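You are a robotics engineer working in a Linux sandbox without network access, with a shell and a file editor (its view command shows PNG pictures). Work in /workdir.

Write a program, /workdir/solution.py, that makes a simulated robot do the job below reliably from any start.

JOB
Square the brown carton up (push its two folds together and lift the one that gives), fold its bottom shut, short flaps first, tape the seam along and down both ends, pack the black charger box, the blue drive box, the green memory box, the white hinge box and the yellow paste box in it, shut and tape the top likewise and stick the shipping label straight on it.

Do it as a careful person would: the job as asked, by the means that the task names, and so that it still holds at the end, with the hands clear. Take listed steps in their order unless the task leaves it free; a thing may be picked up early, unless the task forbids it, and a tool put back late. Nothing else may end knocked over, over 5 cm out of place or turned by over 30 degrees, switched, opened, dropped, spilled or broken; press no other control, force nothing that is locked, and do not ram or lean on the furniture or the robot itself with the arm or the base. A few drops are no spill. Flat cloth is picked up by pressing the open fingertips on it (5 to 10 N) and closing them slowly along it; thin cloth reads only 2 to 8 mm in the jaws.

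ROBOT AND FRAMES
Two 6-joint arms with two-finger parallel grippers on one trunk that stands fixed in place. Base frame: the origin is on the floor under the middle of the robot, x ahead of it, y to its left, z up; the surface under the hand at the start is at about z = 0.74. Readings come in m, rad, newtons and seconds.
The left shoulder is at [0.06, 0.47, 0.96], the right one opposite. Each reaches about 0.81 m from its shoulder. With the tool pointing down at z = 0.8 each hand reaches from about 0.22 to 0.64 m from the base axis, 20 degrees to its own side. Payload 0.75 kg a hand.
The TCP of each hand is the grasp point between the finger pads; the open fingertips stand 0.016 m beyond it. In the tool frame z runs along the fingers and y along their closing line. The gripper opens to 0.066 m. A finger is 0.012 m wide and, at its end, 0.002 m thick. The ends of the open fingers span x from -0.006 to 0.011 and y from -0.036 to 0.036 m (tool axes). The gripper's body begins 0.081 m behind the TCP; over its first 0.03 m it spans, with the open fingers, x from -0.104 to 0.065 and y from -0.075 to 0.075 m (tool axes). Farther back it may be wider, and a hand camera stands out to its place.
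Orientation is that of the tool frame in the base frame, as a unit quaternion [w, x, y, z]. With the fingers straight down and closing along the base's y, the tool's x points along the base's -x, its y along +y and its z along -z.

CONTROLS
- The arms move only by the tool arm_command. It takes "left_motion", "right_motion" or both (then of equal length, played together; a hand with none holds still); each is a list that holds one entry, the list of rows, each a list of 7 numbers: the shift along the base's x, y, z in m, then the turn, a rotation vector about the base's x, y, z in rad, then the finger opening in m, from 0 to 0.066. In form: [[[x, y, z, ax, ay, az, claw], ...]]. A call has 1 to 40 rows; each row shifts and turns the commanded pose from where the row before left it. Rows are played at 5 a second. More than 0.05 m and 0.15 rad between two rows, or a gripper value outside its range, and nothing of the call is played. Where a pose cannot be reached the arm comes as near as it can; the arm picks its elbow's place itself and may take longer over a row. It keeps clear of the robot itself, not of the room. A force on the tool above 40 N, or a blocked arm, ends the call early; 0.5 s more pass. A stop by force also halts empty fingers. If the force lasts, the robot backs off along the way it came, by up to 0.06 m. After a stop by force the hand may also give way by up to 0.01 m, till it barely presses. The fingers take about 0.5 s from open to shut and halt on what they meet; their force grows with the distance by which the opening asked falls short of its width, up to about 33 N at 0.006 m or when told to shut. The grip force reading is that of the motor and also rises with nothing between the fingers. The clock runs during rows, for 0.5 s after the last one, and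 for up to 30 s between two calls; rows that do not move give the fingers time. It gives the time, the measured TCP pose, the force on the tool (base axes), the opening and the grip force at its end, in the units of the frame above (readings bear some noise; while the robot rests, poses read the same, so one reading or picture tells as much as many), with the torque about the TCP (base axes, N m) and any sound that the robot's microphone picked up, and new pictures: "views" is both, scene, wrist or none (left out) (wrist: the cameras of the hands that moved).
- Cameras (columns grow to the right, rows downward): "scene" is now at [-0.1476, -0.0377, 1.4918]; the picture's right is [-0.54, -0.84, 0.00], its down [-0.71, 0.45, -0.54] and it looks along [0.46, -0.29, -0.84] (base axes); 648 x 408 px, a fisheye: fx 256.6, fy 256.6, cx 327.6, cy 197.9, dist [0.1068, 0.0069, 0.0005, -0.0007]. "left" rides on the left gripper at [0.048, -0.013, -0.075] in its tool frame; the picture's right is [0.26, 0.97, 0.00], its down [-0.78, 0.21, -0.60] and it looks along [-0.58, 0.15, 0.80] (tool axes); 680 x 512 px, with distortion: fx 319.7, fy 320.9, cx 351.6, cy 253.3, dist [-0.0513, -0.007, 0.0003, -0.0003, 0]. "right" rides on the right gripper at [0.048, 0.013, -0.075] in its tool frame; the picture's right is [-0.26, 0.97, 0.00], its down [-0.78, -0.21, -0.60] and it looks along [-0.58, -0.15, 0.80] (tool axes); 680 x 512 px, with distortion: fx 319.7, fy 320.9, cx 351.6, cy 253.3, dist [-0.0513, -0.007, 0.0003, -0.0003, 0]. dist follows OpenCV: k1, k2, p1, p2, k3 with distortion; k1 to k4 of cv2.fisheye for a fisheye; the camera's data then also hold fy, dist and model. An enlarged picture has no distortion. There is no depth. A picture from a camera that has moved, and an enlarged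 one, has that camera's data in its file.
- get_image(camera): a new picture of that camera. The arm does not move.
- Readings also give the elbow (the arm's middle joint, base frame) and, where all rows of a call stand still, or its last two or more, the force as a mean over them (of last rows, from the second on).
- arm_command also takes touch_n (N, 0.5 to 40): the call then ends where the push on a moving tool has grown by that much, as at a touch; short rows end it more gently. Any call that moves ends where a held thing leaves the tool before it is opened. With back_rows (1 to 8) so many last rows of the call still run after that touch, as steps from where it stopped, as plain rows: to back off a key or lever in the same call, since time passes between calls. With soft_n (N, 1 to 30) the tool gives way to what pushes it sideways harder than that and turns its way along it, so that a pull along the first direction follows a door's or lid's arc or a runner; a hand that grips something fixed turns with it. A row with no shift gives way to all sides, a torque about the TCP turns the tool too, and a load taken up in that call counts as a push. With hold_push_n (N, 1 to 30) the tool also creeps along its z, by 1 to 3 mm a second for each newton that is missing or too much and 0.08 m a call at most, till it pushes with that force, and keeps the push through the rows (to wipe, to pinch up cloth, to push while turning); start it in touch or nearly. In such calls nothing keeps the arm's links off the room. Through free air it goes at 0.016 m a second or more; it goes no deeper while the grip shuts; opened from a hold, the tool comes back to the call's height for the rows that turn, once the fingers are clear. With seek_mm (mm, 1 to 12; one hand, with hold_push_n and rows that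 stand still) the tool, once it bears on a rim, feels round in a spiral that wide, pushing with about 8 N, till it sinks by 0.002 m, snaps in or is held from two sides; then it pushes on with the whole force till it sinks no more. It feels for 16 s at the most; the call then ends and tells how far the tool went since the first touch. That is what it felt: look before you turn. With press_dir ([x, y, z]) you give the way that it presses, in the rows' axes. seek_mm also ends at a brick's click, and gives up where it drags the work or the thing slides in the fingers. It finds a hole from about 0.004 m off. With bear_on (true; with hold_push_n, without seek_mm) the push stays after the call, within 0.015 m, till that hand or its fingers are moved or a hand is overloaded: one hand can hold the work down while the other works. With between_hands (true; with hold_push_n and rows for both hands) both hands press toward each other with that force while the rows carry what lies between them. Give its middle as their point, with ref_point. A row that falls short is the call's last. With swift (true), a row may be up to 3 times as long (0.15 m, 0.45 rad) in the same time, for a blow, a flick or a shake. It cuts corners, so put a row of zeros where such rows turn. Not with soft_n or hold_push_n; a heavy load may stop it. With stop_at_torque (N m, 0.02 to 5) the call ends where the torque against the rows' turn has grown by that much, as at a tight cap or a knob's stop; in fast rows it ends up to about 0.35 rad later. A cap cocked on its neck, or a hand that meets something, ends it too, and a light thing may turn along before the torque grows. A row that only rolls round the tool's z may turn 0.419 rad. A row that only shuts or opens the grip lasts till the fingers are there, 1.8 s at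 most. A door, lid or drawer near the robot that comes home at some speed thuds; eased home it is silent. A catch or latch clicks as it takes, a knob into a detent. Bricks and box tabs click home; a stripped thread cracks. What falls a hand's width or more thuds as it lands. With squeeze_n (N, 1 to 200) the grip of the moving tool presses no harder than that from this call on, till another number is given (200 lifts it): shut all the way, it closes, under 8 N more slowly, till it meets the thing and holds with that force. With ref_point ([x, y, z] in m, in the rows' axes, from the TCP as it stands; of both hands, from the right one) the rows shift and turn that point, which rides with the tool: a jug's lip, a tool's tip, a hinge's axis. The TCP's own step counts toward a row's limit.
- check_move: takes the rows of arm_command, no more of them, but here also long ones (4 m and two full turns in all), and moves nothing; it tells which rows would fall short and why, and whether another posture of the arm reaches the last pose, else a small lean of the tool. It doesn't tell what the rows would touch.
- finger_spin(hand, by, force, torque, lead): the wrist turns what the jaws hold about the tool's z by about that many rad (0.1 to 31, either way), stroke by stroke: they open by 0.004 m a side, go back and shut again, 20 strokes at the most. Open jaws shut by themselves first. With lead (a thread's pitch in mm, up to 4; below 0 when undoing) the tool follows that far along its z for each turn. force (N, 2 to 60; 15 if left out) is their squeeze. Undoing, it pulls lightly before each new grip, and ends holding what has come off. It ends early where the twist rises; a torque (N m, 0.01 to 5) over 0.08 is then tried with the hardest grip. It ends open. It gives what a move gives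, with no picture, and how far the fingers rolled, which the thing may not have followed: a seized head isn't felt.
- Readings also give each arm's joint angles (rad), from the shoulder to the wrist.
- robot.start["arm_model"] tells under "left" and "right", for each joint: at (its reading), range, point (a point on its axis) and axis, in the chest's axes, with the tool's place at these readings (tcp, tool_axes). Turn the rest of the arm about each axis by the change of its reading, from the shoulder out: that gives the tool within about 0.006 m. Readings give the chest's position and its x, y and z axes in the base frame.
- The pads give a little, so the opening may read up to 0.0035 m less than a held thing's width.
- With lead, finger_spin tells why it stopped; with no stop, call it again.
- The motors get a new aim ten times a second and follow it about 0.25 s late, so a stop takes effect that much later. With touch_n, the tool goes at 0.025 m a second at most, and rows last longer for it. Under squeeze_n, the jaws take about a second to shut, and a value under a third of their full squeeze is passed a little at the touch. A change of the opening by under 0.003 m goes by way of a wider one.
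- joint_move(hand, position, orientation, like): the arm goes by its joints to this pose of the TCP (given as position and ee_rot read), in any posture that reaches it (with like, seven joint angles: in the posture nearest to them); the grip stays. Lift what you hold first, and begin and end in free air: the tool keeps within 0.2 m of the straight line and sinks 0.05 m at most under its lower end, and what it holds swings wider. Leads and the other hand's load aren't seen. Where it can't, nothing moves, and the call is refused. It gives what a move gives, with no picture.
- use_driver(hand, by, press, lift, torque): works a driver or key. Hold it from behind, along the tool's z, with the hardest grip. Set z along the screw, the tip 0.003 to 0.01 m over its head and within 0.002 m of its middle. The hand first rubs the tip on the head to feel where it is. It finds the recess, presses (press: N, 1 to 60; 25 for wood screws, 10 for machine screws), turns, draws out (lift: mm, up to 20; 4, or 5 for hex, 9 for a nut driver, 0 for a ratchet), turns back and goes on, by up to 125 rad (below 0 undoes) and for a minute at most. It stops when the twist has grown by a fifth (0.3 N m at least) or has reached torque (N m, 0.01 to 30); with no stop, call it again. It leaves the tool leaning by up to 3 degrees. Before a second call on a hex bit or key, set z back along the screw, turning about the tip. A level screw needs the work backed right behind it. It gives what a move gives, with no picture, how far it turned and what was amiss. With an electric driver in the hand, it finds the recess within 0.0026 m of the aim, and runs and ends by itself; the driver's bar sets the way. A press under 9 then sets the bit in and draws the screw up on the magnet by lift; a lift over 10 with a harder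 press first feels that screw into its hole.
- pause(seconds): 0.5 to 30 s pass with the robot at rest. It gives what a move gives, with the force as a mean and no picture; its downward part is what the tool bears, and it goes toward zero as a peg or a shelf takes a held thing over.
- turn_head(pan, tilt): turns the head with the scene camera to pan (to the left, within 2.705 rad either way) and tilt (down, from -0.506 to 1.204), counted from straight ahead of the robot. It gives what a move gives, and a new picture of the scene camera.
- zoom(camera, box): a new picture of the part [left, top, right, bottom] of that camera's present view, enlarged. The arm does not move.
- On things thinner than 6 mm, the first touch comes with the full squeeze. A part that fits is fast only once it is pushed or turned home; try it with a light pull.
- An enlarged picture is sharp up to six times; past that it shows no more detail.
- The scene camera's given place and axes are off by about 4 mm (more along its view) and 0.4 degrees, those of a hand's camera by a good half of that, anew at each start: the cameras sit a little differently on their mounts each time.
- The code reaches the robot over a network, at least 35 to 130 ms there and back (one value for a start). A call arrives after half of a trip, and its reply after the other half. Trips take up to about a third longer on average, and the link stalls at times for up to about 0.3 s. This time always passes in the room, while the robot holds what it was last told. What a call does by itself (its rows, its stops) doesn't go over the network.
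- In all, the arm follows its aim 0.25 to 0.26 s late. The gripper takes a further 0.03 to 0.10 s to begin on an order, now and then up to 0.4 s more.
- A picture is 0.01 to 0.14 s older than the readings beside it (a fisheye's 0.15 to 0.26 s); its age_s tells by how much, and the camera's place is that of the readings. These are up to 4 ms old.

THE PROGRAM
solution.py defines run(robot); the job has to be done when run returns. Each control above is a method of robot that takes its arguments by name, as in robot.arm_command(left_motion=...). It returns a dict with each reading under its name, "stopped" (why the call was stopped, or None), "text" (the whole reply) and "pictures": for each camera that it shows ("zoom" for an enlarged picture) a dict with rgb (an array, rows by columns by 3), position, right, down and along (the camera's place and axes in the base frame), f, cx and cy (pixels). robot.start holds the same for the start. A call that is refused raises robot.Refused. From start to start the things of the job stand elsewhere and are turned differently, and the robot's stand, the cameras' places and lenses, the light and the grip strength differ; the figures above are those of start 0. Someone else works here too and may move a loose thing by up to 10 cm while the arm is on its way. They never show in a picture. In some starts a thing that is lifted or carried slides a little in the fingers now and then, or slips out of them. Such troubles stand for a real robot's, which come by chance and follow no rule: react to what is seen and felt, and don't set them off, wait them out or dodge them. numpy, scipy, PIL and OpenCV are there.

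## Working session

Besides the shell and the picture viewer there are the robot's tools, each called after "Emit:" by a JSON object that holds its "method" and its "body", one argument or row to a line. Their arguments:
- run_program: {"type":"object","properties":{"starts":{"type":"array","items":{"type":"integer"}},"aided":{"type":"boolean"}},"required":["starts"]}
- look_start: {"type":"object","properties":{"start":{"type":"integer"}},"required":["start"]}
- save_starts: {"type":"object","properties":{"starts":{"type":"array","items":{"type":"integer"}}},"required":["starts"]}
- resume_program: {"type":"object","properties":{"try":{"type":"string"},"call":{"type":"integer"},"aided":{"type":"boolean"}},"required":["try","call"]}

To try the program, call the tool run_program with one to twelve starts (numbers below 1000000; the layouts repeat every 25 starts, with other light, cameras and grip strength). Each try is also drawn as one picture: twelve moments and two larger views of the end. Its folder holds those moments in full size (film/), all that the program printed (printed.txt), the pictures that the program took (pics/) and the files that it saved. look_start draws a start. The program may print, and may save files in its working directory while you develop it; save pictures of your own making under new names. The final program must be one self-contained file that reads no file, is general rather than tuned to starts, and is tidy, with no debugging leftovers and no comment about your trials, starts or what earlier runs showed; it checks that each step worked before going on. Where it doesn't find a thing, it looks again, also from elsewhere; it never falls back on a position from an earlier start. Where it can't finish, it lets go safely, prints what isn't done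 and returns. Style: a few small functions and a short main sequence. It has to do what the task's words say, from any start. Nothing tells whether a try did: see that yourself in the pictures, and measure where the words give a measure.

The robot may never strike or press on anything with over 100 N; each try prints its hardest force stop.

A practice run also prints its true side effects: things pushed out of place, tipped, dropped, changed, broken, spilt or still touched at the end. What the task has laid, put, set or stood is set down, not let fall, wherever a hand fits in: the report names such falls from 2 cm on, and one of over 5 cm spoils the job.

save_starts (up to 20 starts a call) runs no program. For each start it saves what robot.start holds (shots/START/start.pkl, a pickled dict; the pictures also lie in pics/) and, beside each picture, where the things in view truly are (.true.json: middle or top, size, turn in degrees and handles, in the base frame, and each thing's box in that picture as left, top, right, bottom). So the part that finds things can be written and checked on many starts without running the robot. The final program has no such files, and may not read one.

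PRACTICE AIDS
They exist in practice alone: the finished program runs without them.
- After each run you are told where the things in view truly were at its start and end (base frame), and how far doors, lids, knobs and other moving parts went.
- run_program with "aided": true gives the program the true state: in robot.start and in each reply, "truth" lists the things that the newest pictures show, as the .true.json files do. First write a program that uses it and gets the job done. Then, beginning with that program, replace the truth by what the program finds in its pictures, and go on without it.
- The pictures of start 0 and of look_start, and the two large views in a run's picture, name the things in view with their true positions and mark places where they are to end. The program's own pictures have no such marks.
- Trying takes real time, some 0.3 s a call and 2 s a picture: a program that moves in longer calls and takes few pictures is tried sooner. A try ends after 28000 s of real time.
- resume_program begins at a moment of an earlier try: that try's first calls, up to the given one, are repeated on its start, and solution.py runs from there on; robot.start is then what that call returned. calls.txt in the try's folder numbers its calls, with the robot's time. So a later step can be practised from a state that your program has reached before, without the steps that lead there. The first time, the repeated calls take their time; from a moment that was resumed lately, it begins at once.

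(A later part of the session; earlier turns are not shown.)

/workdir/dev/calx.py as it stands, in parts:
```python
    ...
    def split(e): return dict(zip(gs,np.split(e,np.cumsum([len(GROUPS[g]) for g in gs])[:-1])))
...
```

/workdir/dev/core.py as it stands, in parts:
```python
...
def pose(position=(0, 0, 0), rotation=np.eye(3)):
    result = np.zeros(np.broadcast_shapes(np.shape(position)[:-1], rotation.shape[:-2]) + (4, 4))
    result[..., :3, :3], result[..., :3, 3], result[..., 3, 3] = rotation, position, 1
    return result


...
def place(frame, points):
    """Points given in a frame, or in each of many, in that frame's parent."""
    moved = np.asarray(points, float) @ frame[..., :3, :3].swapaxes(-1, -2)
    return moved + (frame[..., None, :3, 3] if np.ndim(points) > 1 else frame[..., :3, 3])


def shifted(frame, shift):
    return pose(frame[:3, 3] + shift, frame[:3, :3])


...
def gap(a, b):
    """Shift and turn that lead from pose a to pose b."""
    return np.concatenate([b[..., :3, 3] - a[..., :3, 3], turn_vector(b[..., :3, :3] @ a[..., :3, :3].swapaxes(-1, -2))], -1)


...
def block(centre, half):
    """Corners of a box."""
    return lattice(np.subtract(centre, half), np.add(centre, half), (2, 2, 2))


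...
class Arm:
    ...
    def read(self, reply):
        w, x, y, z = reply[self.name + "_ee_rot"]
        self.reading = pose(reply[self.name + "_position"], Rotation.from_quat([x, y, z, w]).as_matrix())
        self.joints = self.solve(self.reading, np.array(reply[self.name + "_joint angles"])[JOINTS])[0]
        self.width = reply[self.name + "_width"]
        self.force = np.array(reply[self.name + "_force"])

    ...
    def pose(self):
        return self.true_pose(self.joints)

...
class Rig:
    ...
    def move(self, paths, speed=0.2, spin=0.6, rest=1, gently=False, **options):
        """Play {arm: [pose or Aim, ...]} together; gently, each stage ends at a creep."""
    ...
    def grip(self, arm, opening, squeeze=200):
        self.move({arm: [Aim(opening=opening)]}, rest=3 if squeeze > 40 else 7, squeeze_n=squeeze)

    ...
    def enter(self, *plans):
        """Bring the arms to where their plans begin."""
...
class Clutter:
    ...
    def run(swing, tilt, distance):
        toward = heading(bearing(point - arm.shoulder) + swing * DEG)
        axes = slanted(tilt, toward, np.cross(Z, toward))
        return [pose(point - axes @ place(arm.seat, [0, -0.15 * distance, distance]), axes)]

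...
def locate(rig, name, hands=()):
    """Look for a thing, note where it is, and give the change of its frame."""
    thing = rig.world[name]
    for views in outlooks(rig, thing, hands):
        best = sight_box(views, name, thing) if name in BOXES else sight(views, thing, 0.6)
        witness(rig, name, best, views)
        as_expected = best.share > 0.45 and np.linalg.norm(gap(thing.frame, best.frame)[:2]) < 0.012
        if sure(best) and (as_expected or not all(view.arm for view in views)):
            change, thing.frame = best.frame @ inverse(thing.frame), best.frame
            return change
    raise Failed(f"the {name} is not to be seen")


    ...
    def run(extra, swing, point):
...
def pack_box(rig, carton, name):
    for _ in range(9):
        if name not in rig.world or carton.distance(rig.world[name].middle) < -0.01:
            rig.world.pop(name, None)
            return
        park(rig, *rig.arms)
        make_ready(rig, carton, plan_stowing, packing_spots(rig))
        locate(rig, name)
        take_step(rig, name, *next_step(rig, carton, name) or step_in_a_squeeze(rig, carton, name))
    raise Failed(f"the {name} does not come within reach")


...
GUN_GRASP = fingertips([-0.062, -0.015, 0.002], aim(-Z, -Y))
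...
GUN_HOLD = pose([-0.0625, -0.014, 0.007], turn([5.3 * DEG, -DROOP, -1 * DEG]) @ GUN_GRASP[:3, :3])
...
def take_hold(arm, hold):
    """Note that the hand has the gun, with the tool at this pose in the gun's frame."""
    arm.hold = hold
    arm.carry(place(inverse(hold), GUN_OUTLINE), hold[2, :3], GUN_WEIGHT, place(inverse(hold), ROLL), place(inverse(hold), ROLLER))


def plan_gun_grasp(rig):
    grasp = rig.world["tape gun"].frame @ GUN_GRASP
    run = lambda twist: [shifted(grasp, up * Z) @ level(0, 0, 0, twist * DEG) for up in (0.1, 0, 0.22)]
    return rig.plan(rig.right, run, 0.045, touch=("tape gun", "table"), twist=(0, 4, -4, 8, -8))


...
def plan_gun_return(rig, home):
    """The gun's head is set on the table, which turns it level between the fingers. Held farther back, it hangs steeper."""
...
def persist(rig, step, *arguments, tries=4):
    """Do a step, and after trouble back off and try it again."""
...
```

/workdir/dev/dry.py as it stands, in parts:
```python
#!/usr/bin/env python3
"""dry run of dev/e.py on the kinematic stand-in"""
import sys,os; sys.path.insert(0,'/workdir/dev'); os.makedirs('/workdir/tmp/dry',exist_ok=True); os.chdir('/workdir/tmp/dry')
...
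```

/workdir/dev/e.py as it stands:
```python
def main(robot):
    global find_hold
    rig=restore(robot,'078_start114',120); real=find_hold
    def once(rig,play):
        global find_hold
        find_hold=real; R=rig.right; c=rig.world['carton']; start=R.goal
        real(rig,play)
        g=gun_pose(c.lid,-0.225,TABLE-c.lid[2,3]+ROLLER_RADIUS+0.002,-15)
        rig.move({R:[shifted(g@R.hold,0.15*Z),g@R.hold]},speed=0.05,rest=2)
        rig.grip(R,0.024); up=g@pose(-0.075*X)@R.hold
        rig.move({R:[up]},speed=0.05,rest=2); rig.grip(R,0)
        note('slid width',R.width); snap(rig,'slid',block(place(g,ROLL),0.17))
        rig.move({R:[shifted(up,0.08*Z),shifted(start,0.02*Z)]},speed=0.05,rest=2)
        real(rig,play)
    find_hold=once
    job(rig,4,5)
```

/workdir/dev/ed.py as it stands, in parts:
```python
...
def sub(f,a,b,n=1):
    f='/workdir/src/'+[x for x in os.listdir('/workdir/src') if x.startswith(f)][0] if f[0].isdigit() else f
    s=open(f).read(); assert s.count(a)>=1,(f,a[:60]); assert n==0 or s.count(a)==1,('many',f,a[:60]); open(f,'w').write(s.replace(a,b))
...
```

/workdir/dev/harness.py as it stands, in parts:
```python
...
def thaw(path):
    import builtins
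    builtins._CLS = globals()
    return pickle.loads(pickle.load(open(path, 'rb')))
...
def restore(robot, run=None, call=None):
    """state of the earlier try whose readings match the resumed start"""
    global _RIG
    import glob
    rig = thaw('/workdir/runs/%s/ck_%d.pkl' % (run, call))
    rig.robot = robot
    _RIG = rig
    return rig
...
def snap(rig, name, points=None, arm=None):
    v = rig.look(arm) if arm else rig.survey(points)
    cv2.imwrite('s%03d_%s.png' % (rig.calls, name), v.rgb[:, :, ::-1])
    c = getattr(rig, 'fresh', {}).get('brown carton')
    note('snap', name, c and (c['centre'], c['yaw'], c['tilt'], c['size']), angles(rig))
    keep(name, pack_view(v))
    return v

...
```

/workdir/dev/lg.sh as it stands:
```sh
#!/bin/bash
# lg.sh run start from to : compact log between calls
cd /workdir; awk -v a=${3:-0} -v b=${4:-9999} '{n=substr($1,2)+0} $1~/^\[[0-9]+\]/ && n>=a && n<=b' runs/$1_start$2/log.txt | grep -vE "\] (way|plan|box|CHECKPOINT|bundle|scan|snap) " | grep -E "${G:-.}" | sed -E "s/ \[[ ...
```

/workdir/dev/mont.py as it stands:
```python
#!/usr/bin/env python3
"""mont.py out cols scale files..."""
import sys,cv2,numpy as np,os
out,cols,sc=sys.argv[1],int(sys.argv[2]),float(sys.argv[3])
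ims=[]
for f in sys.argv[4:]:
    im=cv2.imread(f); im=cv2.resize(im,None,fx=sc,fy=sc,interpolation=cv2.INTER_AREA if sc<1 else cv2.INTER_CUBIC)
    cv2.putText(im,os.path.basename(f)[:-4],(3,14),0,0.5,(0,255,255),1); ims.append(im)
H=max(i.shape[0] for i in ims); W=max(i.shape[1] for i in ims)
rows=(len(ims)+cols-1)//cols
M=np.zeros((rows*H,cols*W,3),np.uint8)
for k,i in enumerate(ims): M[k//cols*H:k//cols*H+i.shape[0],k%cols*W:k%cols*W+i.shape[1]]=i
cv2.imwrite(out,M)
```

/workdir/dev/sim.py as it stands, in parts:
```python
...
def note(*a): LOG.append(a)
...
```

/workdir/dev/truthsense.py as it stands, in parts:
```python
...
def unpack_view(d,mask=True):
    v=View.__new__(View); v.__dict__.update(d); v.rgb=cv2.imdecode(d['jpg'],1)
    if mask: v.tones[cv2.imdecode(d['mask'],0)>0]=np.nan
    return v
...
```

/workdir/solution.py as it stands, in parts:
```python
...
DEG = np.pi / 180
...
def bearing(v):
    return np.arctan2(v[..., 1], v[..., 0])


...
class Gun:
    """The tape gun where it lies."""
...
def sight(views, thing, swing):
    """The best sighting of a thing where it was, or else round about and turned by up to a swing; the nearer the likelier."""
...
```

```bash
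cd /workdir && cat dev/ed.py | head -20; sed -n 1,26p src/35_seeing.py | tail -8; head -12 tmp/h3.py; cat > tmp/h4.py <<'E'
import sys,glob,pickle,time
exec(open('/workdir/tmp/h3.py').read().split('\n#--')[0]) if 0 else None
E
cat dev/build.py; grep -n "def thaw" -A12 dev/harness.py; grep -n "def keep" -A6 dev/harness.py
```

```text
import os
os.chdir('/workdir')
def sub(f,a,b,n=1):
    f='/workdir/src/'+[x for x in os.listdir('/workdir/src') if x.startswith(f)][0] if f[0].isdigit() else f
    s=open(f).read(); assert s.count(a)>=1,(f,a[:60]); assert n==0 or s.count(a)==1,('many',f,a[:60]); open(f,'w').write(s.replace(a,b))
def cut(f,a,b,new):
    """replace from marker a up to (not including) marker b; b=None: to the end"""
    f='/workdir/src/'+[x for x in os.listdir('/workdir/src') if x.startswith(f)][0] if f[0].isdigit() else f
    s=open(f).read(); i=s.index(a); j=len(s) if b is None else s.index(b,i+1); open(f,'w').write(s[:i]+new+s[j:])
    return np.clip(np.minimum(np.minimum(inside[..., 0], inside[..., 1]), inside[..., 2]) / 0.06 + 0.5, 0, 1)


class Look:
    """What a thing shows: the edges of its solids, each with the colour beside it (None: it only hides others)."""

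    trust, inertia = 0.45, 5

import sys,json,time; sys.path.insert(0,'/workdir/dev')
from data import *
import dv
# how far do the holds of good tries shift along the handle?
xs=[]
for f in sorted(glob.glob('/workdir/runs/07[78]_*/*_held.pkl')):
    d=thaw(f); xs.append((round((d['hold'][0,3]-GUN_HOLD[0,3])*1000,1),f[14:40]))
print(len(xs),sorted(xs)[:8],sorted(xs)[-3:])
def view(f):
    j=json.load(open(f[:-4]+'.json')); j={k:np.array(v) if isinstance(v,list) else v for k,v in j.items()}
    v=View(dict(j,rgb=cv2.imread(f)[...,::-1].copy())); v.arm=None; v.blind=[]; return v
tiles=[view(f'/workdir/runs/080_start64414/pics/{n:03d}_zoom.png') for n in range(42,50)]
#!/usr/bin/env python3
"""build.py [exp.py] : concatenates src (+ harness + experiment) into solution.py"""
import sys,glob
s=''.join(open(f).read() for f in sorted(glob.glob('/workdir/src/*.py')))
open('/workdir/dev/core.py','w').write(s)
if len(sys.argv)>1:
    s+='\n\n'+open('/workdir/dev/harness.py').read()+'\n'+open('/workdir/dev/truthsense.py').read()+'\n\n'+open(sys.argv[1]).read()
compile(s,'solution.py','exec')
open('/workdir/solution.py','w').write(s)
19:def thaw(path):
20-    import builtins
21-    builtins._CLS = globals()
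22-    return pickle.loads(pickle.load(open(path, 'rb')))
23-_call = Rig.call
24-def _traced(self, control, **k):
25-    global _RIG
26-    _RIG = self
27-    r = _call(self, control, **k)
28-    self.calls = getattr(self, 'calls', 0) + 1
29-    if control in ('arm_command', 'pause', 'joint_move'):
30-        s = ''
31-        with open('raw.pkl','ab') as f: pickle.dump([(self.calls,a.name,a.command,a.reading,a.joints,a.force,r[a.name+'_wrist_torque'],r['stopped'],list(k)) for a in self.arms],f)
10:def keep(name, what):
11-    pickle.dump(freeze(what), open('%03d_%s.pkl' % (getattr(_RIG, 'calls', 0), name), 'wb'))
12-def freeze(o):
13-    import io
14-    class P(pickle.Pickler):
15-        def reducer_override(self, x):
16-            if isinstance(x, type) and x.__module__ == Rig.__module__: return (eval, ('__import__("builtins")._CLS[%r]' % x.__name__,))
```

```bash
cd /workdir && cat > tmp/h4.py <<'E'
import sys,json,time; sys.path.insert(0,'/workdir/dev')
from data import *
fs=sorted(glob.glob('/workdir/runs/08[56]_*/1[456]*_see*_tape.pkl'))
low=[]
for f in sorted(glob.glob('/workdir/runs/07[478]_*/*_see*_tape.pkl')):
    d=thaw(f)
    if d['s'].share<=0.45: low.append(f)
print(len(low))
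for f in fs+low[::max(1,len(low)//25)]:
    d=thaw(f); g=Gun(); g.frame=d['old']; vs=[unpack_view(v) for v in d['views']]
    t=time.process_time(); s=sight(vs,g,np.pi); t=time.process_time()-t
    o=d['s']; print(f[14:45],len(vs),'old %.2f %.2f %4.0f'%(o.score,o.share,bearing(o.frame[:3,0])/DEG),'new %.2f %.2f %4.0f'%(s.score,s.share,bearing(s.frame[:3,0])/DEG),np.round(s.frame[:2,3],3),'%.1fs'%t,flush=True)
E
time timeout 400 python3 tmp/h4.py; cp tmp/solution_079.py solution.py
```

```text
0
085_start114/151_see21_tape.pkl 1 old 0.03 0.25   82 new 0.03 0.24  -31 [ 0.584 -0.417] 1.0s
085_start114/154_see22_tape.pkl 2 old 0.04 0.24  103 new 0.03 0.23  103 [ 0.564 -0.439] 2.0s
085_start114/157_see23_tape.pkl 3 old -0.01 0.18  101 new -0.01 0.18  103 [ 0.563 -0.437] 3.0s
085_start114/160_see24_tape.pkl 4 old -0.11 0.11  127 new -0.08 0.13  -65 [ 0.513 -0.387] 3.8s
085_start114/161_see25_tape.pkl 1 old 0.04 0.36  116 new 0.04 0.29   79 [ 0.565 -0.463] 1.0s
085_start114/163_see26_tape.pkl 1 old 0.03 0.33  110 new 0.03 0.32  109 [ 0.505 -0.342] 0.9s
085_start114/168_see27_tape.pkl 1 old 0.03 0.31  104 new 0.04 0.33   66 [ 0.55  -0.466] 0.9s
086_start114/149_see20_tape.pkl 1 old 0.07 0.34  -29 new 0.06 0.32  -37 [ 0.625 -0.443] 0.9s
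086_start114/150_see21_tape.pkl 1 old 0.07 0.34  -29 new 0.14 0.51  142 [ 0.697 -0.476] 1.0s
086_start114/152_see22_tape.pkl 1 old 0.04 0.27    7 new 0.04 0.27    9 [ 0.711 -0.414] 1.0s
086_start114/155_see23_tape.pkl 2 old 0.11 0.37  -34 new 0.18 0.50  142 [ 0.697 -0.476] 2.0s
086_start114/162_see24_tape.pkl 1 old 0.07 0.35  -36 new 0.14 0.51  142 [ 0.697 -0.476] 1.0s
086_start114/164_see25_tape.pkl 1 old 0.04 0.28    3 new 0.04 0.28    4 [ 0.713 -0.403] 1.0s
086_start114/167_see26_tape.pkl 2 old 0.10 0.34  -33 new 0.17 0.49  142 [ 0.697 -0.476] 2.1s
real	0m22.755s
user	0m22.385s
sys	0m0.112s
```

```bash
cd /workdir && python3 - <<'E'
import sys; sys.path.insert(0,'dev')
from ed import *
sub('50','else sight(views, thing, 0.6)','else sight(views, thing, np.pi if name == "tape gun" else 0.6)')
sub('dev/e.py',"        rig.move({R:[up]},speed=0.05,rest=2); rig.grip(R,0)\n","""        for _ in range(9):
            try: rig.move({R:[up]},speed=0.05,rest=2); break
            except Slipped: pass
        rig.grip(R,0)
        if R.width<0.015: raise ValueError('test lost the gun')
""")
sub('dev/e.py','-0.075*X','-0.065*X')
E
python3 dev/build.py dev/e.py
```

```text
(no output)
```

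Emit:
{"method": "resume_program", "body": {
  "try": "078_start114",
  "call": 120,
  "aided": true
}}

```text
start 114: the program ran to its end; ended at 457 s after 72 calls; force stops 0; side effects: none; picture: runs/087_start114/film.png
truly, at the start (base frame, m): brown carton middle [0.34, -0.037, 0.742], turned -83.0 degrees; black charger box middle [0.239, 0.226, 0.758], turned -118.0 degrees; brown carton inside top [0.295, -0.043, 0.833], turned -83.0 degrees; blue drive box middle [0.342, 0.178, 0.751], turned 110.0 degrees; green memory box middle [0.642, 0.194, 0.749], turned -142.0 degrees; white hinge box middle [0.581, 0.049, 0.754], turned -47.0 degrees; yellow paste box middle [0.583, -0.236, 0.751], turned 111.0 degrees; shipping label middle [0.447, 0.189, 0.815], turned -99.0 degrees; brown carton back wall middle [0.363, -0.215, 0.752], turned to 178.0 degrees (shut 90.0, open 0.0); brown carton left wall middle [0.336, -0.007, 0.749], turned to 2.0 degrees (shut 90.0, open 0.0); brown carton front bottom flap middle [0.244, -0.049, 0.742], turned to 0.0 degrees (shut 90.0, open 0.0); brown carton back bottom flap middle [0.267, -0.228, 0.752], turned to 0.0 degrees (shut 90.0, open 0.0); label feeder middle [0.469, 0.186, 0.777], turned -99.0 degrees; brown carton left bottom flap middle [0.244, -0.019, 0.749], turned to 0.0 degrees (shut 90.0, open 0.0); brown carton front top flap middle [0.435, -0.024, 0.742], turned to 0.0 degrees (shut 90.0, open 0.0); brown carton back top flap middle [0.458, -0.203, 0.752], turned to 0.0 degrees (shut 90.0, open 0.0)
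truly, at the end (base frame, m): brown carton middle [0.269, -0.16, 0.881], turned -52.0 degrees; black charger box middle [0.239, 0.226, 0.758], turned -118.0 degrees; blue drive box middle [0.342, 0.178, 0.751], turned 110.0 degrees; green memory box middle [0.642, 0.194, 0.749], turned -142.0 degrees; white hinge box middle [0.581, 0.049, 0.754], turned -47.0 degrees; yellow paste box middle [0.583, -0.236, 0.751], turned 111.0 degrees; shipping label middle [0.447, 0.189, 0.815], turned -99.0 degrees; red tape gun middle [0.476, -0.456, 0.767], turned 161.0 degrees; lithium cell middle [0.334, 0.477, 0.755], turned -90.0 degrees; lithium cell middle [0.372, 0.477, 0.755], turned 90.0 degrees; lithium cell middle [0.296, 0.477, 0.755], turned -90.0 degrees; lithium cell middle [0.41, 0.477, 0.755], turned 90.0 degrees; lithium cell middle [0.334, 0.393, 0.755], turned -90.0 degrees; lithium cell middle [0.448, 0.477, 0.755], turned -90.0 degrees; lithium cell middle [0.372, 0.393, 0.755], turned -90.0 degrees; lithium cell middle [0.296, 0.393, 0.755], turned 90.0 degrees
truly, parts that move: brown carton back wall turns from 90 (shut) to 0 (open) degrees: 178 at the start, 92.1 to 178 on the way, 92.1 at the end; brown carton left wall turns from 90 (shut) to 0 (open) degrees: 2 at the start, 2 to 87.9 on the way, 87.9 at the end; brown carton front bottom flap turns from 90 (shut) to 0 (open) degrees: 0 at the start, 0 to 53.1 on the way, 53 at the end; brown carton back bottom flap turns from 90 (shut) to 0 (open) degrees: 0 at the start, 0 to 53.1 on the way, 53 at the end; brown carton left bottom flap turns from 90 (shut) to 0 (open) degrees: 0 at the start, 0 to 90.4 on the way, 90.2 at the end; brown carton front top flap turns from 90 (shut) to 0 (open)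 degrees: 0 at the start, 0 to 0 on the way, 0 at the end; brown carton back top flap turns from 90 (shut) to 0 (open) degrees: 0 at the start, 0 to 0.9 on the way, 0.9 at the end; brown carton right bottom flap turns from 90 (shut) to 0 (open) degrees: 94.4 at the start, 94.2 to 94.4 on the way, 94.2 at the end
Trying again, as the tape gun is not to be seen.
Trying again, as the tape gun is not to be seen.
Trying again, as the tape gun is not to be seen.
Trying again, as the tape gun is not to be seen.
Trying again, as the arms have no room to work.
Trying again, as the arms have no room to work.
ERR step 4 call 192 the arms have no room to work ['tape_seam', 'make_ready', 'move_carton', 'make_room']
```

```bash
cd /workdir && cp tmp/solution_079.py solution.py; dev/lg.sh 087 114 134 165 | head -42; python3 dev/mont.py tmp/a.png 4 0.7 $(ls runs/087_start114/pics/*zoom.png | sed -n 7,10p)
```

```text
[134] SEE held h .16 .41 moved 2 -13 -14 5.5 err ?
[135] t300 R p[.532 -.336 .963] e[-2 1 -2] F[1 0 -1] w18.5 
[136] t302 R p[.532 -.337 .962] e[-2 0 -3] F[-1 1 0] w25.3 {squeeze_n: 200}
[137] t303 R p[.534 -.335 .98 ] e[10 -12 -47] F[2 0 0] w28.2 stopped in row 4 (right hand): the held thing left the tool; the commanded pose is now the measured one
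[138] t304 L p[.355 -.129 1.032] e[0 -3 3] F[0 1 -1] w65.8 R p[.534 -.335 .981] e[0 1 1] F[0 0 -2] w25.8 
[139] t306 R p[.532 -.33 .998] e[8 -7 -29] F[1 2 0] w26.0 stopped in row 4 (right hand): the held thing left the tool; the commanded pose is now the measured one
[140] t306 L p[.355 -.129 1.032] e[0 -3 3] F[0 1 0] w65.8 R p[.531 -.33 .997] e[0 0 -1] F[0 1 -2] w24.4 
[141] t309 R p[.525 -.322 1.036] e[1 1 9] F[1 -1 -3] w23.7 
[142] t310 R p[.526 -.322 1.037] e[2 1 9] F[0 -1 -1] w.3 {squeeze_n: 200}
[143] t311 R p[.525 -.32 1.037] e[1 3 9] F[0 1 0] w45.0 {squeeze_n: 200}
[144] t313 R p[.522 -.322 1.149] e[-2 1 1] F[-1 1 -2] w45.0 
[145] t318 L p[.345 .497 1.122] e[0 2 7] F[4 0 3] w65.8 
[146] t321 R p[.345 -.503 1.118] e[0 -1 1] F[3 0 2] w65.9 
[147] SEE tape h .02 .21 moved 69 -53 0 6.9 err 143 58 0 154.8
[148] t325 R p[.463 -.347 1.048] e[-2 0 -1] F[-5 -1 -2] w65.9 
[150] t327 R p[.345 -.501 1.115] e[0 1 -2] F[4 1 1] w65.9 
[150] SEE tape hr .02 .21 moved -107 -72 0 48.2 err -33 39 0 99.7
[151] t332 R p[.516 -.403 .935] e[-2 -2 1] F[-5 -1 -1] w65.9 
[153] t336 R p[.345 -.503 1.116] e[0 -1 -1] F[3 0 2] w65.9 
[153] SEE tape hrr .01 .19 moved -111 -70 0 46.5 err -37 40 0 101.3
[154] t342 R p[.537 -.317 .935] e[2 2 1] F[-7 -2 -1] w65.9 
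[156] t345 R p[.346 -.499 1.114] e[2 4 -3] F[3 0 2] w65.9 
[156] SEE tape hrrr -.02 .18 moved -118 -53 0 34.4 err -44 57 0 113.5
[156] TROUBLE the tape gun is not to be seen
[157] SEE tape h .02 .22 moved -92 -81 0 167.3 err -18 30 0 19.4
[158] t353 R p[.465 -.347 1.05 ] e[0 1 1] F[-5 -1 -2] w65.9 
[160] t355 R p[.345 -.504 1.116] e[0 -2 0] F[2 0 2] w65.9 
[160] SEE tape hr .02 .21 moved -106 -72 0 47.6 err -32 39 0 100.3
[161] t361 R p[.52 -.402 .935] e[2 -1 1] F[-5 -1 -1] w65.9 
[163] t364 R p[.345 -.503 1.116] e[0 -1 -1] F[4 0 2] w65.9 
[163] SEE tape hrr .01 .19 moved -112 -70 0 45.2 err -38 40 0 102.6
[164] t370 R p[.534 -.318 .937] e[-1 1 2] F[-5 -2 0] w65.9 
```

View /workdir/tmp/a.png

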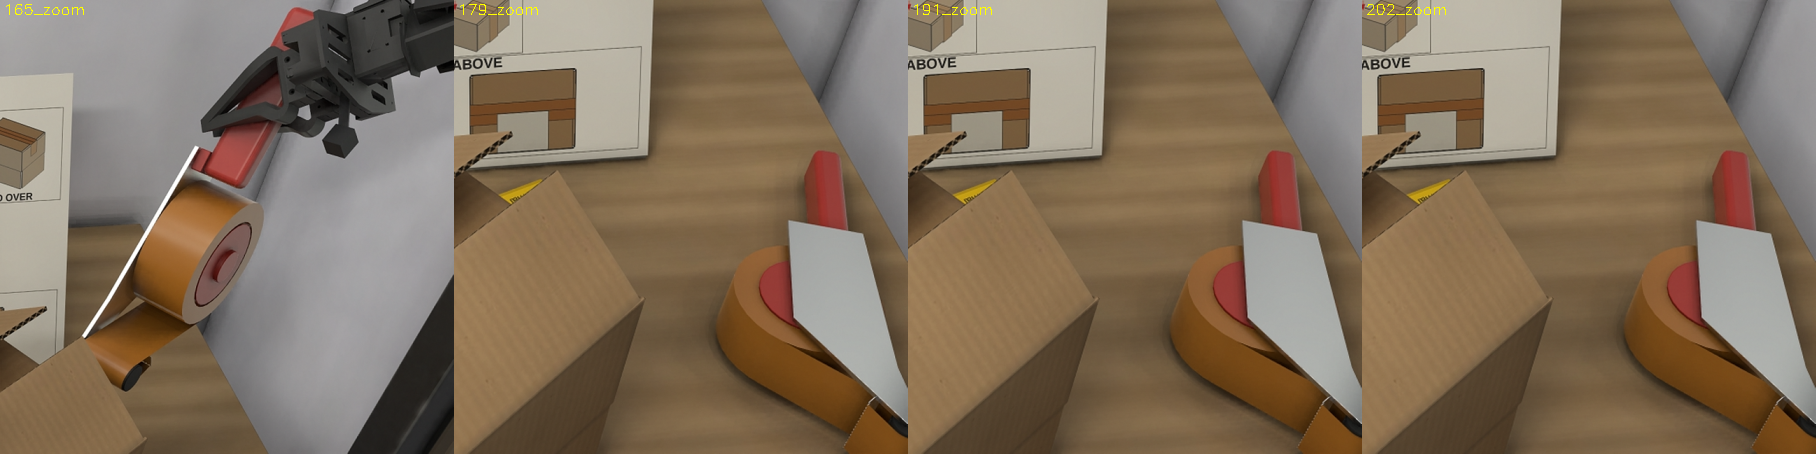

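```bash
cd /workdir && cat > dev/e.py <<'E'
def main(robot):
    rig=restore(robot,'078_start114',120); R=rig.right
    locate(rig,'tape gun'); gun=rig.world['tape gun']; rig.enter(plan_gun_grasp(rig))
    g=gun.frame@pose(-0.065*X)@GUN_GRASP
    rig.move({R:[shifted(g,0.1*Z),g]},speed=0.1,rest=2); rig.grip(R,0)
    take_hold(R,pose(-0.065*X)@GUN_HOLD); gun.home=gun.frame
    rig.gun,gun.returned=rig.world.pop('tape gun'),False
    p=plan_gun_return(rig,gun.home)
    rig.move({R:p.run[::-1]},speed=0.08,rest=2); snap(rig,'hang',block(place(R.pose,0.1*Z),0.2))
    persist(rig,put_gun_back); snap(rig,'back',block(gun.frame[:3,3],0.2)); note('astray',gap(gun.home,gun.frame))
E
python3 dev/build.py dev/e.py
```

```text
(no output)
```

Emit:
{"method": "resume_program", "body": {
  "try": "078_start114",
  "call": 120,
  "aided": true
}}

```text
start 114: the program ran to its end; ended at 269 s after 4 calls; force stops 0; side effects: none; picture: runs/088_start114/film.png
truly, at the start (base frame, m): brown carton middle [0.34, -0.037, 0.742], turned -83.0 degrees; black charger box middle [0.239, 0.226, 0.758], turned -118.0 degrees; brown carton inside top [0.295, -0.043, 0.833], turned -83.0 degrees; blue drive box middle [0.342, 0.178, 0.751], turned 110.0 degrees; green memory box middle [0.642, 0.194, 0.749], turned -142.0 degrees; white hinge box middle [0.581, 0.049, 0.754], turned -47.0 degrees; yellow paste box middle [0.583, -0.236, 0.751], turned 111.0 degrees; shipping label middle [0.447, 0.189, 0.815], turned -99.0 degrees; brown carton back wall middle [0.363, -0.215, 0.752], turned to 178.0 degrees (shut 90.0, open 0.0); brown carton left wall middle [0.336, -0.007, 0.749], turned to 2.0 degrees (shut 90.0, open 0.0); brown carton front bottom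 flap middle [0.244, -0.049, 0.742], turned to 0.0 degrees (shut 90.0, open 0.0); brown carton back bottom flap middle [0.267, -0.228, 0.752], turned to 0.0 degrees (shut 90.0, open 0.0); label feeder middle [0.469, 0.186, 0.777], turned -99.0 degrees; brown carton left bottom flap middle [0.244, -0.019, 0.749], turned to 0.0 degrees (shut 90.0, open 0.0); brown carton front top flap middle [0.435, -0.024, 0.742], turned to 0.0 degrees (shut 90.0, open 0.0); brown carton back top flap middle [0.458, -0.203, 0.752], turned to 0.0 degrees (shut 90.0, open 0.0)
truly, at the end (base frame, m): brown carton middle [0.322, -0.238, 0.881], turned -55.0 degrees; black charger box middle [0.239, 0.226, 0.758], turned -118.0 degrees; blue drive box middle [0.342, 0.178, 0.751], turned 110.0 degrees; green memory box middle [0.642, 0.194, 0.749], turned -142.0 degrees; white hinge box middle [0.581, 0.049, 0.754], turned -47.0 degrees; yellow paste box middle [0.583, -0.236, 0.751], turned 111.0 degrees; shipping label middle [0.447, 0.189, 0.815], turned -99.0 degrees; red tape gun middle [0.441, -0.393, 0.769], turned 8.0 degrees; brown carton right wall middle [0.469, -0.287, 0.881], turned to 87.9 degrees (shut 90.0, open 0.0); brown carton front top flap middle [0.322, -0.238, 0.785], turned to 0.0 degrees (shut 90.0, open 0.0); brown carton right top flap middle [0.469, -0.287, 0.789], turned to -0.0 degrees (shut 90.0, open 0.0); brown carton right bottom flap middle [0.444, -0.249, 0.925], turned to 94.4 degrees (shut 90.0, open 0.0); brown carton front bottom flap middle [0.352, -0.217, 0.96], turned to 53.1 degrees (shut 90.0, open 0.0); brown carton back bottom flap middle [0.446, -0.158, 0.96], turned to 53.1 degrees (shut 90.0, open 0.0); brown carton left bottom flap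 middle [0.354, -0.126, 0.928], turned to 90.4 degrees (shut 90.0, open 0.0); brown carton back wall middle [0.476, -0.137, 0.881], turned to 92.1 degrees (shut 90.0, open 0.0)
truly, parts that move: brown carton back wall turns from 90 (shut) to 0 (open) degrees: 178 at the start, 92.1 to 178 on the way, 92.1 at the end; brown carton left wall turns from 90 (shut) to 0 (open) degrees: 2 at the start, 2 to 2 on the way, 2 at the end; brown carton front bottom flap turns from 90 (shut) to 0 (open) degrees: 0 at the start, 0 to 53.1 on the way, 53.1 at the end; brown carton back bottom flap turns from 90 (shut) to 0 (open) degrees: 0 at the start, 0 to 53.1 on the way, 53.1 at the end; brown carton left bottom flap turns from 90 (shut) to 0 (open) degrees: 0 at the start, 0 to 90.4 on the way, 90.4 at the end; brown carton front top flap turns from 90 (shut) to 0 (open) degrees: 0 at the start, 0 to 0 on the way, 0 at the end; brown carton back top flap turns from 90 (shut) to 0 (open) degrees: 0 at the start, 0 to 0 on the way, 0 at the end; brown carton right bottom flap turns from 90 (shut) to 0 (open) degrees: 94.4 at the start, 94.4 to 94.4 on the way, 94.4 at the end
ERR step 4 call 124 a move was cut short (out of reach) ['run', 'main', 'move', 'carry_out']
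```

```bash
cd /workdir && cp tmp/solution_079.py solution.py; grep -v "^ \|Trace" runs/088_start114/log.txt | cut -c1-260 | tail -9; cat > tmp/h5.py <<'E'
import sys,json,time; sys.path.insert(0,'/workdir/dev')
from data import *
import dv
for d in sorted(glob.glob('/workdir/runs/078_*')):
    cks=sorted(glob.glob(d+'/ck_*.pkl'),key=lambda f:int(f.split('_')[-1][:-4])); rig=thaw(cks[4]); R=rig.right; gun=rig.world.pop('tape gun'); out=[]
    for s in (0,0.02,0.035,0.05,0.065,0.08):
        take_hold(R,pose(-s*X)@GUN_HOLD); out.append(round(plan_gun_return(rig,gun.frame).score,2))
    print(d[-3:],np.round(gun.frame[:2,3],2),out)
E
python3 tmp/h5.py; cp tmp/solution_079.py solution.py
```

```text
[121] SEE tape h 0.14 0.51 moved -1 -0 0 0.1 err ?
[121] plan plan_gun_grasp.<locals>.<lambda> right 0.2442 {'twist': 8}
[121] way right 4 0.0108 0.0085
[122] t267  R p[ 0.382 -0.419  0.858] e[0 0 0] r0.3 F[-4 -1  0] w45.3 [ 0.1  0.1  2.1  0.1  0.9 -3. ] 
[123] t268  R p[ 0.333 -0.425  0.858] e[ 15   3 100] r2.5 F[ 3  1 -2] w45.3   right hand out of reach, approached as far as the arm can: row 4 (row 4: joint 6 at its end (1 is at the shoulder); short by 0.015 m and 0.035 rad)
[124] t269  L p[0.343 0.495 1.116] e[-2  0  0] r0.2 F[2 0 1] w65.8 [-0.1 -0.4  1.8  0.   1.6 -0.1] R p[ 0.332 -0.424  0.858] e[0 1 0] r0.2 F[0 1 0] w45.3 [ 0.1 -0.   2.3  0.   0.8 -3.1] 
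<run_path>.Failed: a move was cut short (out of reach)

plan plan_gun_return.<locals>.run right 0.7667 {'twist': -10, 'aside': 0}
plan plan_gun_return.<locals>.run right 0.7668 {'twist': -10, 'aside': 0}
plan plan_gun_return.<locals>.run right 0.7667 {'twist': -10, 'aside': 0}
plan plan_gun_return.<locals>.run right 0.7665 {'twist': -10, 'aside': 0}
plan plan_gun_return.<locals>.run right 0.7662 {'twist': -10, 'aside': 0}
plan plan_gun_return.<locals>.run right 0.7658 {'twist': -10, 'aside': 0}
101 [ 0.4  -0.72] [0.77, 0.77, 0.77, 0.77, 0.77, 0.77]
plan plan_gun_return.<locals>.run right 0.7904 {'twist': 10, 'aside': 0}
plan plan_gun_return.<locals>.run right 0.7905 {'twist': 10, 'aside': 0}
plan plan_gun_return.<locals>.run right 0.7904 {'twist': 10, 'aside': 0}
plan plan_gun_return.<locals>.run right 0.7902 {'twist': 10, 'aside': 0}
plan plan_gun_return.<locals>.run right 0.79 {'twist': 10, 'aside': 0}
plan plan_gun_return.<locals>.run right 0.7898 {'twist': 10, 'aside': 0}
105 [ 0.45 -0.47] [0.79, 0.79, 0.79, 0.79, 0.79, 0.79]
plan plan_gun_return.<locals>.run right 0.7348 {'twist': 10, 'aside': -0.012}
plan plan_gun_return.<locals>.run right 0.7401 {'twist': 10, 'aside': -0.012}
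plan plan_gun_return.<locals>.run right 0.733 {'twist': 15, 'aside': 0}
plan plan_gun_return.<locals>.run right 0.7329 {'twist': 15, 'aside': 0}
plan plan_gun_return.<locals>.run right 0.7328 {'twist': 15, 'aside': 0}
plan plan_gun_return.<locals>.run right 0.7326 {'twist': 15, 'aside': 0}
106 [ 0.46 -0.45] [0.73, 0.74, 0.73, 0.73, 0.73, 0.73]
plan plan_gun_return.<locals>.run right 0.8227 {'twist': 5, 'aside': -0.012}
plan plan_gun_return.<locals>.run right 0.8227 {'twist': 5, 'aside': -0.012}
plan plan_gun_return.<locals>.run right 0.8226 {'twist': 5, 'aside': -0.012}
plan plan_gun_return.<locals>.run right 0.8225 {'twist': 5, 'aside': -0.012}
plan plan_gun_return.<locals>.run right 0.8223 {'twist': 5, 'aside': -0.012}
plan plan_gun_return.<locals>.run right 0.7918 {'twist': 5, 'aside': -0.012}
113 [ 0.44 -0.48] [0.82, 0.82, 0.82, 0.82, 0.82, 0.79]
plan plan_gun_return.<locals>.run right 0.5077 {'twist': 15, 'aside': -0.012}
plan plan_gun_return.<locals>.run right 0.5125 {'twist': 15, 'aside': -0.012}
plan plan_gun_return.<locals>.run right 0.5043 {'twist': 15, 'aside': -0.012}
plan plan_gun_return.<locals>.run right 0.4911 {'twist': 15, 'aside': -0.012}
plan plan_gun_return.<locals>.run right 0.4732 {'twist': 15, 'aside': -0.012}
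plan plan_gun_return.<locals>.run right 0.4512 {'twist': 15, 'aside': -0.012}
114 [ 0.44 -0.39] [0.51, 0.51, 0.5, 0.49, 0.47, 0.45]
plan plan_gun_return.<locals>.run right 0.7696 {'twist': 10, 'aside': 0}
plan plan_gun_return.<locals>.run right 0.7744 {'twist': 10, 'aside': 0}
plan plan_gun_return.<locals>.run right 0.7666 {'twist': 10, 'aside': 0}
plan plan_gun_return.<locals>.run right 0.7601 {'twist': 10, 'aside': -0.012}
plan plan_gun_return.<locals>.run right 0.76 {'twist': 10, 'aside': -0.012}
plan plan_gun_return.<locals>.run right 0.7598 {'twist': 10, 'aside': -0.012}
122 [ 0.53 -0.46] [0.77, 0.77, 0.77, 0.76, 0.76, 0.76]
plan plan_gun_return.<locals>.run right 0.859 {'twist': 5, 'aside': 0}
plan plan_gun_return.<locals>.run right 0.8591 {'twist': 5, 'aside': 0}
plan plan_gun_return.<locals>.run right 0.859 {'twist': 5, 'aside': 0}
plan plan_gun_return.<locals>.run right 0.8589 {'twist': 5, 'aside': 0}
plan plan_gun_return.<locals>.run right 0.8587 {'twist': 5, 'aside': 0}
plan plan_gun_return.<locals>.run right 0.6539 {'twist': 0, 'aside': 0}
123 [ 0.43 -0.53] [0.86, 0.86, 0.86, 0.86, 0.86, 0.65]
plan plan_gun_return.<locals>.run right 0.9073 {'twist': 0, 'aside': 0}
plan plan_gun_return.<locals>.run right 0.9074 {'twist': 0, 'aside': 0}
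plan plan_gun_return.<locals>.run right 0.8359 {'twist': 5, 'aside': 0}
plan plan_gun_return.<locals>.run right 0.8345 {'twist': 5, 'aside': -0.012}
plan plan_gun_return.<locals>.run right 0.8696 {'twist': 5, 'aside': 0}
plan plan_gun_return.<locals>.run right 0.8691 {'twist': 5, 'aside': 0}
124 [ 0.39 -0.62] [0.91, 0.91, 0.84, 0.83, 0.87, 0.87]
plan plan_gun_return.<locals>.run right 0.9063 {'twist': 0, 'aside': 0}
plan plan_gun_return.<locals>.run right 0.9064 {'twist': 0, 'aside': 0}
plan plan_gun_return.<locals>.run right 0.9062 {'twist': 0, 'aside': 0}
plan plan_gun_return.<locals>.run right 0.906 {'twist': 0, 'aside': 0}
plan plan_gun_return.<locals>.run right 0.9056 {'twist': 0, 'aside': 0}
plan plan_gun_return.<locals>.run right 0.9052 {'twist': 0, 'aside': 0}
125 [ 0.51 -0.59] [0.91, 0.91, 0.91, 0.91, 0.91, 0.91]
plan plan_gun_return.<locals>.run right 0.859 {'twist': 5, 'aside': 0}
plan plan_gun_return.<locals>.run right 0.8591 {'twist': 5, 'aside': 0}
plan plan_gun_return.<locals>.run right 0.8589 {'twist': 5, 'aside': 0}
plan plan_gun_return.<locals>.run right 0.8588 {'twist': 5, 'aside': 0}
plan plan_gun_return.<locals>.run right 0.6472 {'twist': 5, 'aside': 0}
plan plan_gun_return.<locals>.run right 0.604 {'twist': 0, 'aside': 0}
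133 [ 0.42 -0.61] [0.86, 0.86, 0.86, 0.86, 0.65, 0.6]
plan plan_gun_return.<locals>.run right 0.3215 {'twist': -5, 'aside': -0.012}
plan plan_gun_return.<locals>.run right 0.2799 {'twist': -5, 'aside': -0.012}
plan plan_gun_return.<locals>.run right 0.2717 {'twist': -5, 'aside': -0.012}
plan plan_gun_return.<locals>.run right 0.3161 {'twist': -5, 'aside': -0.012}
plan plan_gun_return.<locals>.run right 0.2763 {'twist': -5, 'aside': -0.012}
plan plan_gun_return.<locals>.run right 0.3188 {'twist': -5, 'aside': -0.012}
137 [ 0.48 -0.41] [0.32, 0.28, 0.27, 0.32, 0.28, 0.32]
plan plan_gun_return.<locals>.run right 0.7908 {'twist': 10, 'aside': 0}
plan plan_gun_return.<locals>.run right 0.7908 {'twist': 10, 'aside': 0}
plan plan_gun_return.<locals>.run right 0.7907 {'twist': 10, 'aside': 0}
plan plan_gun_return.<locals>.run right 0.7906 {'twist': 10, 'aside': 0}
plan plan_gun_return.<locals>.run right 0.7904 {'twist': 10, 'aside': 0}
plan plan_gun_return.<locals>.run right 0.7902 {'twist': 10, 'aside': 0}
145 [ 0.5  -0.48] [0.79, 0.79, 0.79, 0.79, 0.79, 0.79]
```

```bash
cd /workdir && cat > dev/e.py <<'E'
def main(robot):
    rig=restore(robot,'078_start114',120); R=rig.right
    locate(rig,'tape gun'); gun=rig.world['tape gun']; gun.home=gun.frame
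    R.hold=pose(-0.065*X)@GUN_HOLD; p=plan_gun_return(rig,gun.home); rig.enter(p); rig.grip(R,0.06)
    g=p.run[-1].copy(); g[:3,3]=(gun.frame@pose(-0.065*X)@GUN_GRASP)[:3,3]
    rig.move({R:[shifted(g,0.12*Z),g]},speed=0.12,rest=2); rig.grip(R,0)
    take_hold(R,R.hold); rig.gun,gun.returned=rig.world.pop('tape gun'),False
    rig.move({R:p.run[::-1]},speed=0.08,rest=2); snap(rig,'hang',block(place(R.pose,0.1*Z),0.2))
    persist(rig,put_gun_back); snap(rig,'back',block(gun.frame[:3,3],0.2)); note('astray',gap(gun.home,gun.frame))
E
python3 dev/build.py dev/e.py
```

```text
(no output)
```

Emit:
{"method": "resume_program", "body": {
  "try": "078_start114",
  "call": 120,
  "aided": true
}}

```text
start 114: the program ran to its end; ended at 269 s after 3 calls; force stops 0; side effects: none; picture: runs/089_start114/film.png
truly, at the start (base frame, m): brown carton middle [0.34, -0.037, 0.742], turned -83.0 degrees; black charger box middle [0.239, 0.226, 0.758], turned -118.0 degrees; brown carton inside top [0.295, -0.043, 0.833], turned -83.0 degrees; blue drive box middle [0.342, 0.178, 0.751], turned 110.0 degrees; green memory box middle [0.642, 0.194, 0.749], turned -142.0 degrees; white hinge box middle [0.581, 0.049, 0.754], turned -47.0 degrees; yellow paste box middle [0.583, -0.236, 0.751], turned 111.0 degrees; shipping label middle [0.447, 0.189, 0.815], turned -99.0 degrees; brown carton back wall middle [0.363, -0.215, 0.752], turned to 178.0 degrees (shut 90.0, open 0.0); brown carton left wall middle [0.336, -0.007, 0.749], turned to 2.0 degrees (shut 90.0, open 0.0); brown carton front bottom flap middle [0.244, -0.049, 0.742], turned to 0.0 degrees (shut 90.0, open 0.0); brown carton back bottom flap middle [0.267, -0.228, 0.752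], turned to 0.0 degrees (shut 90.0, open 0.0); label feeder middle [0.469, 0.186, 0.777], turned -99.0 degrees; brown carton left bottom flap middle [0.244, -0.019, 0.749], turned to 0.0 degrees (shut 90.0, open 0.0); brown carton front top flap middle [0.435, -0.024, 0.742], turned to 0.0 degrees (shut 90.0, open 0.0); brown carton back top flap middle [0.458, -0.203, 0.752], turned to 0.0 degrees (shut 90.0, open 0.0)
truly, at the end (base frame, m): brown carton middle [0.322, -0.238, 0.881], turned -55.0 degrees; black charger box middle [0.239, 0.226, 0.758], turned -118.0 degrees; brown carton inside top [0.397, -0.185, 0.926], turned -55.0 degrees; blue drive box middle [0.342, 0.178, 0.751], turned 110.0 degrees; green memory box middle [0.642, 0.194, 0.749], turned -142.0 degrees; white hinge box middle [0.581, 0.049, 0.754], turned -47.0 degrees; yellow paste box middle [0.583, -0.236, 0.751], turned 111.0 degrees; shipping label middle [0.447, 0.189, 0.815], turned -99.0 degrees; brown carton right bottom flap middle [0.444, -0.249, 0.925], turned to 94.4 degrees (shut 90.0, open 0.0); brown carton right wall middle [0.469, -0.287, 0.881], turned to 87.9 degrees (shut 90.0, open 0.0); brown carton front bottom flap middle [0.352, -0.217, 0.96], turned to 53.1 degrees (shut 90.0, open 0.0); brown carton back bottom flap middle [0.446, -0.158, 0.96], turned to 53.1 degrees (shut 90.0, open 0.0); red tape gun middle [0.441, -0.393, 0.769], turned 8.0 degrees; brown carton right top flap middle [0.469, -0.287, 0.789], turned to -0.0 degrees (shut 90.0, open 0.0); brown carton back wall middle [0.476, -0.137, 0.881], turned to 92.1 degrees (shut 90.0, open 0.0); brown carton left bottom flap middle [0.354, -0.126, 0.928], turned to 90.4 degrees (shut 90.0, open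 0.0)
truly, parts that move: brown carton back wall turns from 90 (shut) to 0 (open) degrees: 178 at the start, 92.1 to 178 on the way, 92.1 at the end; brown carton left wall turns from 90 (shut) to 0 (open) degrees: 2 at the start, 2 to 2 on the way, 2 at the end; brown carton front bottom flap turns from 90 (shut) to 0 (open) degrees: 0 at the start, 0 to 53.1 on the way, 53.1 at the end; brown carton back bottom flap turns from 90 (shut) to 0 (open) degrees: 0 at the start, 0 to 53.1 on the way, 53.1 at the end; brown carton left bottom flap turns from 90 (shut) to 0 (open) degrees: 0 at the start, 0 to 90.4 on the way, 90.4 at the end; brown carton front top flap turns from 90 (shut) to 0 (open) degrees: 0 at the start, 0 to 0 on the way, 0 at the end; brown carton back top flap turns from 90 (shut) to 0 (open) degrees: 0 at the start, 0 to 0 on the way, 0 at the end; brown carton right bottom flap turns from 90 (shut) to 0 (open) degrees: 94.4 at the start, 94.4 to 94.4 on the way, 94.4 at the end
ERR step 4 call 123 'Aim' object has no attribute 'copy' ['run', 'main']
```

```bash
cd /workdir && sed -i 's/p.run\[-1\].copy()/p.run[-1].pose.copy()/' dev/e.py && python3 dev/build.py dev/e.py
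```

```text
(no output)
```

Emit:
{"method": "resume_program", "body": {
  "try": "078_start114",
  "call": 120,
  "aided": true
}}

```text
start 114: the program ran to its end; ended at 337 s after 27 calls; force stops 0; side effects: none; picture: runs/090_start114/film.png
truly, at the start (base frame, m): brown carton middle [0.34, -0.037, 0.742], turned -83.0 degrees; black charger box middle [0.239, 0.226, 0.758], turned -118.0 degrees; brown carton inside top [0.295, -0.043, 0.833], turned -83.0 degrees; blue drive box middle [0.342, 0.178, 0.751], turned 110.0 degrees; green memory box middle [0.642, 0.194, 0.749], turned -142.0 degrees; white hinge box middle [0.581, 0.049, 0.754], turned -47.0 degrees; yellow paste box middle [0.583, -0.236, 0.751], turned 111.0 degrees; shipping label middle [0.447, 0.189, 0.815], turned -99.0 degrees; brown carton back wall middle [0.363, -0.215, 0.752], turned to 178.0 degrees (shut 90.0, open 0.0); brown carton left wall middle [0.336, -0.007, 0.749], turned to 2.0 degrees (shut 90.0, open 0.0); brown carton front bottom flap middle [0.244, -0.049, 0.742], turned to 0.0 degrees (shut 90.0, open 0.0); brown carton back bottom flap middle [0.267, -0.228, 0.752], turned to 0.0 degrees (shut 90.0, open 0.0); label feeder middle [0.469, 0.186, 0.777], turned -99.0 degrees; brown carton left bottom flap middle [0.244, -0.019, 0.749], turned to 0.0 degrees (shut 90.0, open 0.0); brown carton front top flap middle [0.435, -0.024, 0.742], turned to 0.0 degrees (shut 90.0, open 0.0); brown carton back top flap middle [0.458, -0.203, 0.752], turned to 0.0 degrees (shut 90.0, open 0.0)
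truly, at the end (base frame, m): brown carton middle [0.312, -0.223, 0.881], turned -57.0 degrees; black charger box middle [0.239, 0.226, 0.758], turned -118.0 degrees; brown carton inside top [0.389, -0.172, 0.926], turned -57.0 degrees; blue drive box middle [0.342, 0.178, 0.751], turned 110.0 degrees; green memory box middle [0.642, 0.194, 0.749], turned -142.0 degrees; white hinge box middle [0.581, 0.049, 0.754], turned -47.0 degrees; yellow paste box middle [0.583, -0.236, 0.751], turned 111.0 degrees; shipping label middle [0.447, 0.189, 0.815], turned -99.0 degrees; brown carton front bottom flap middle [0.343, -0.203, 0.96], turned to 53.0 degrees (shut 90.0, open 0.0); brown carton right bottom flap middle [0.434, -0.238, 0.925], turned to 94.3 degrees (shut 90.0, open 0.0); brown carton right wall middle [0.458, -0.276, 0.881], turned to 87.9 degrees (shut 90.0, open 0.0); lithium cell middle [0.334, 0.477, 0.755], turned -90.0 degrees; lithium cell middle [0.372, 0.477, 0.755], turned 90.0 degrees; lithium cell middle [0.296, 0.477, 0.755], turned -90.0 degrees; lithium cell middle [0.41, 0.477, 0.755], turned 90.0 degrees; lithium cell middle [0.334, 0.393, 0.755], turned -90.0 degrees
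truly, parts that move: brown carton back wall turns from 90 (shut) to 0 (open) degrees: 178 at the start, 92.1 to 178 on the way, 92.1 at the end; brown carton left wall turns from 90 (shut) to 0 (open) degrees: 2 at the start, 2 to 2 on the way, 2 at the end; brown carton front bottom flap turns from 90 (shut) to 0 (open) degrees: 0 at the start, 0 to 53.1 on the way, 53 at the end; brown carton back bottom flap turns from 90 (shut) to 0 (open) degrees: 0 at the start, 0 to 53.1 on the way, 53.1 at the end; brown carton left bottom flap turns from 90 (shut) to 0 (open) degrees: 0 at the start, 0 to 90.4 on the way, 90.4 at the end; brown carton front top flap turns from 90 (shut) to 0 (open) degrees: 0 at the start, 0 to 0 on the way, 0 at the end; brown carton back top flap turns from 90 (shut) to 0 (open) degrees: 0 at the start, 0 to 0.9 on the way, 0.9 at the end; brown carton right bottom flap turns from 90 (shut) to 0 (open) degrees: 94.4 at the start, 94.3 to 94.4 on the way, 94.3 at the end
Trying again, as the tape gun does not lie where it belongs.
END
```

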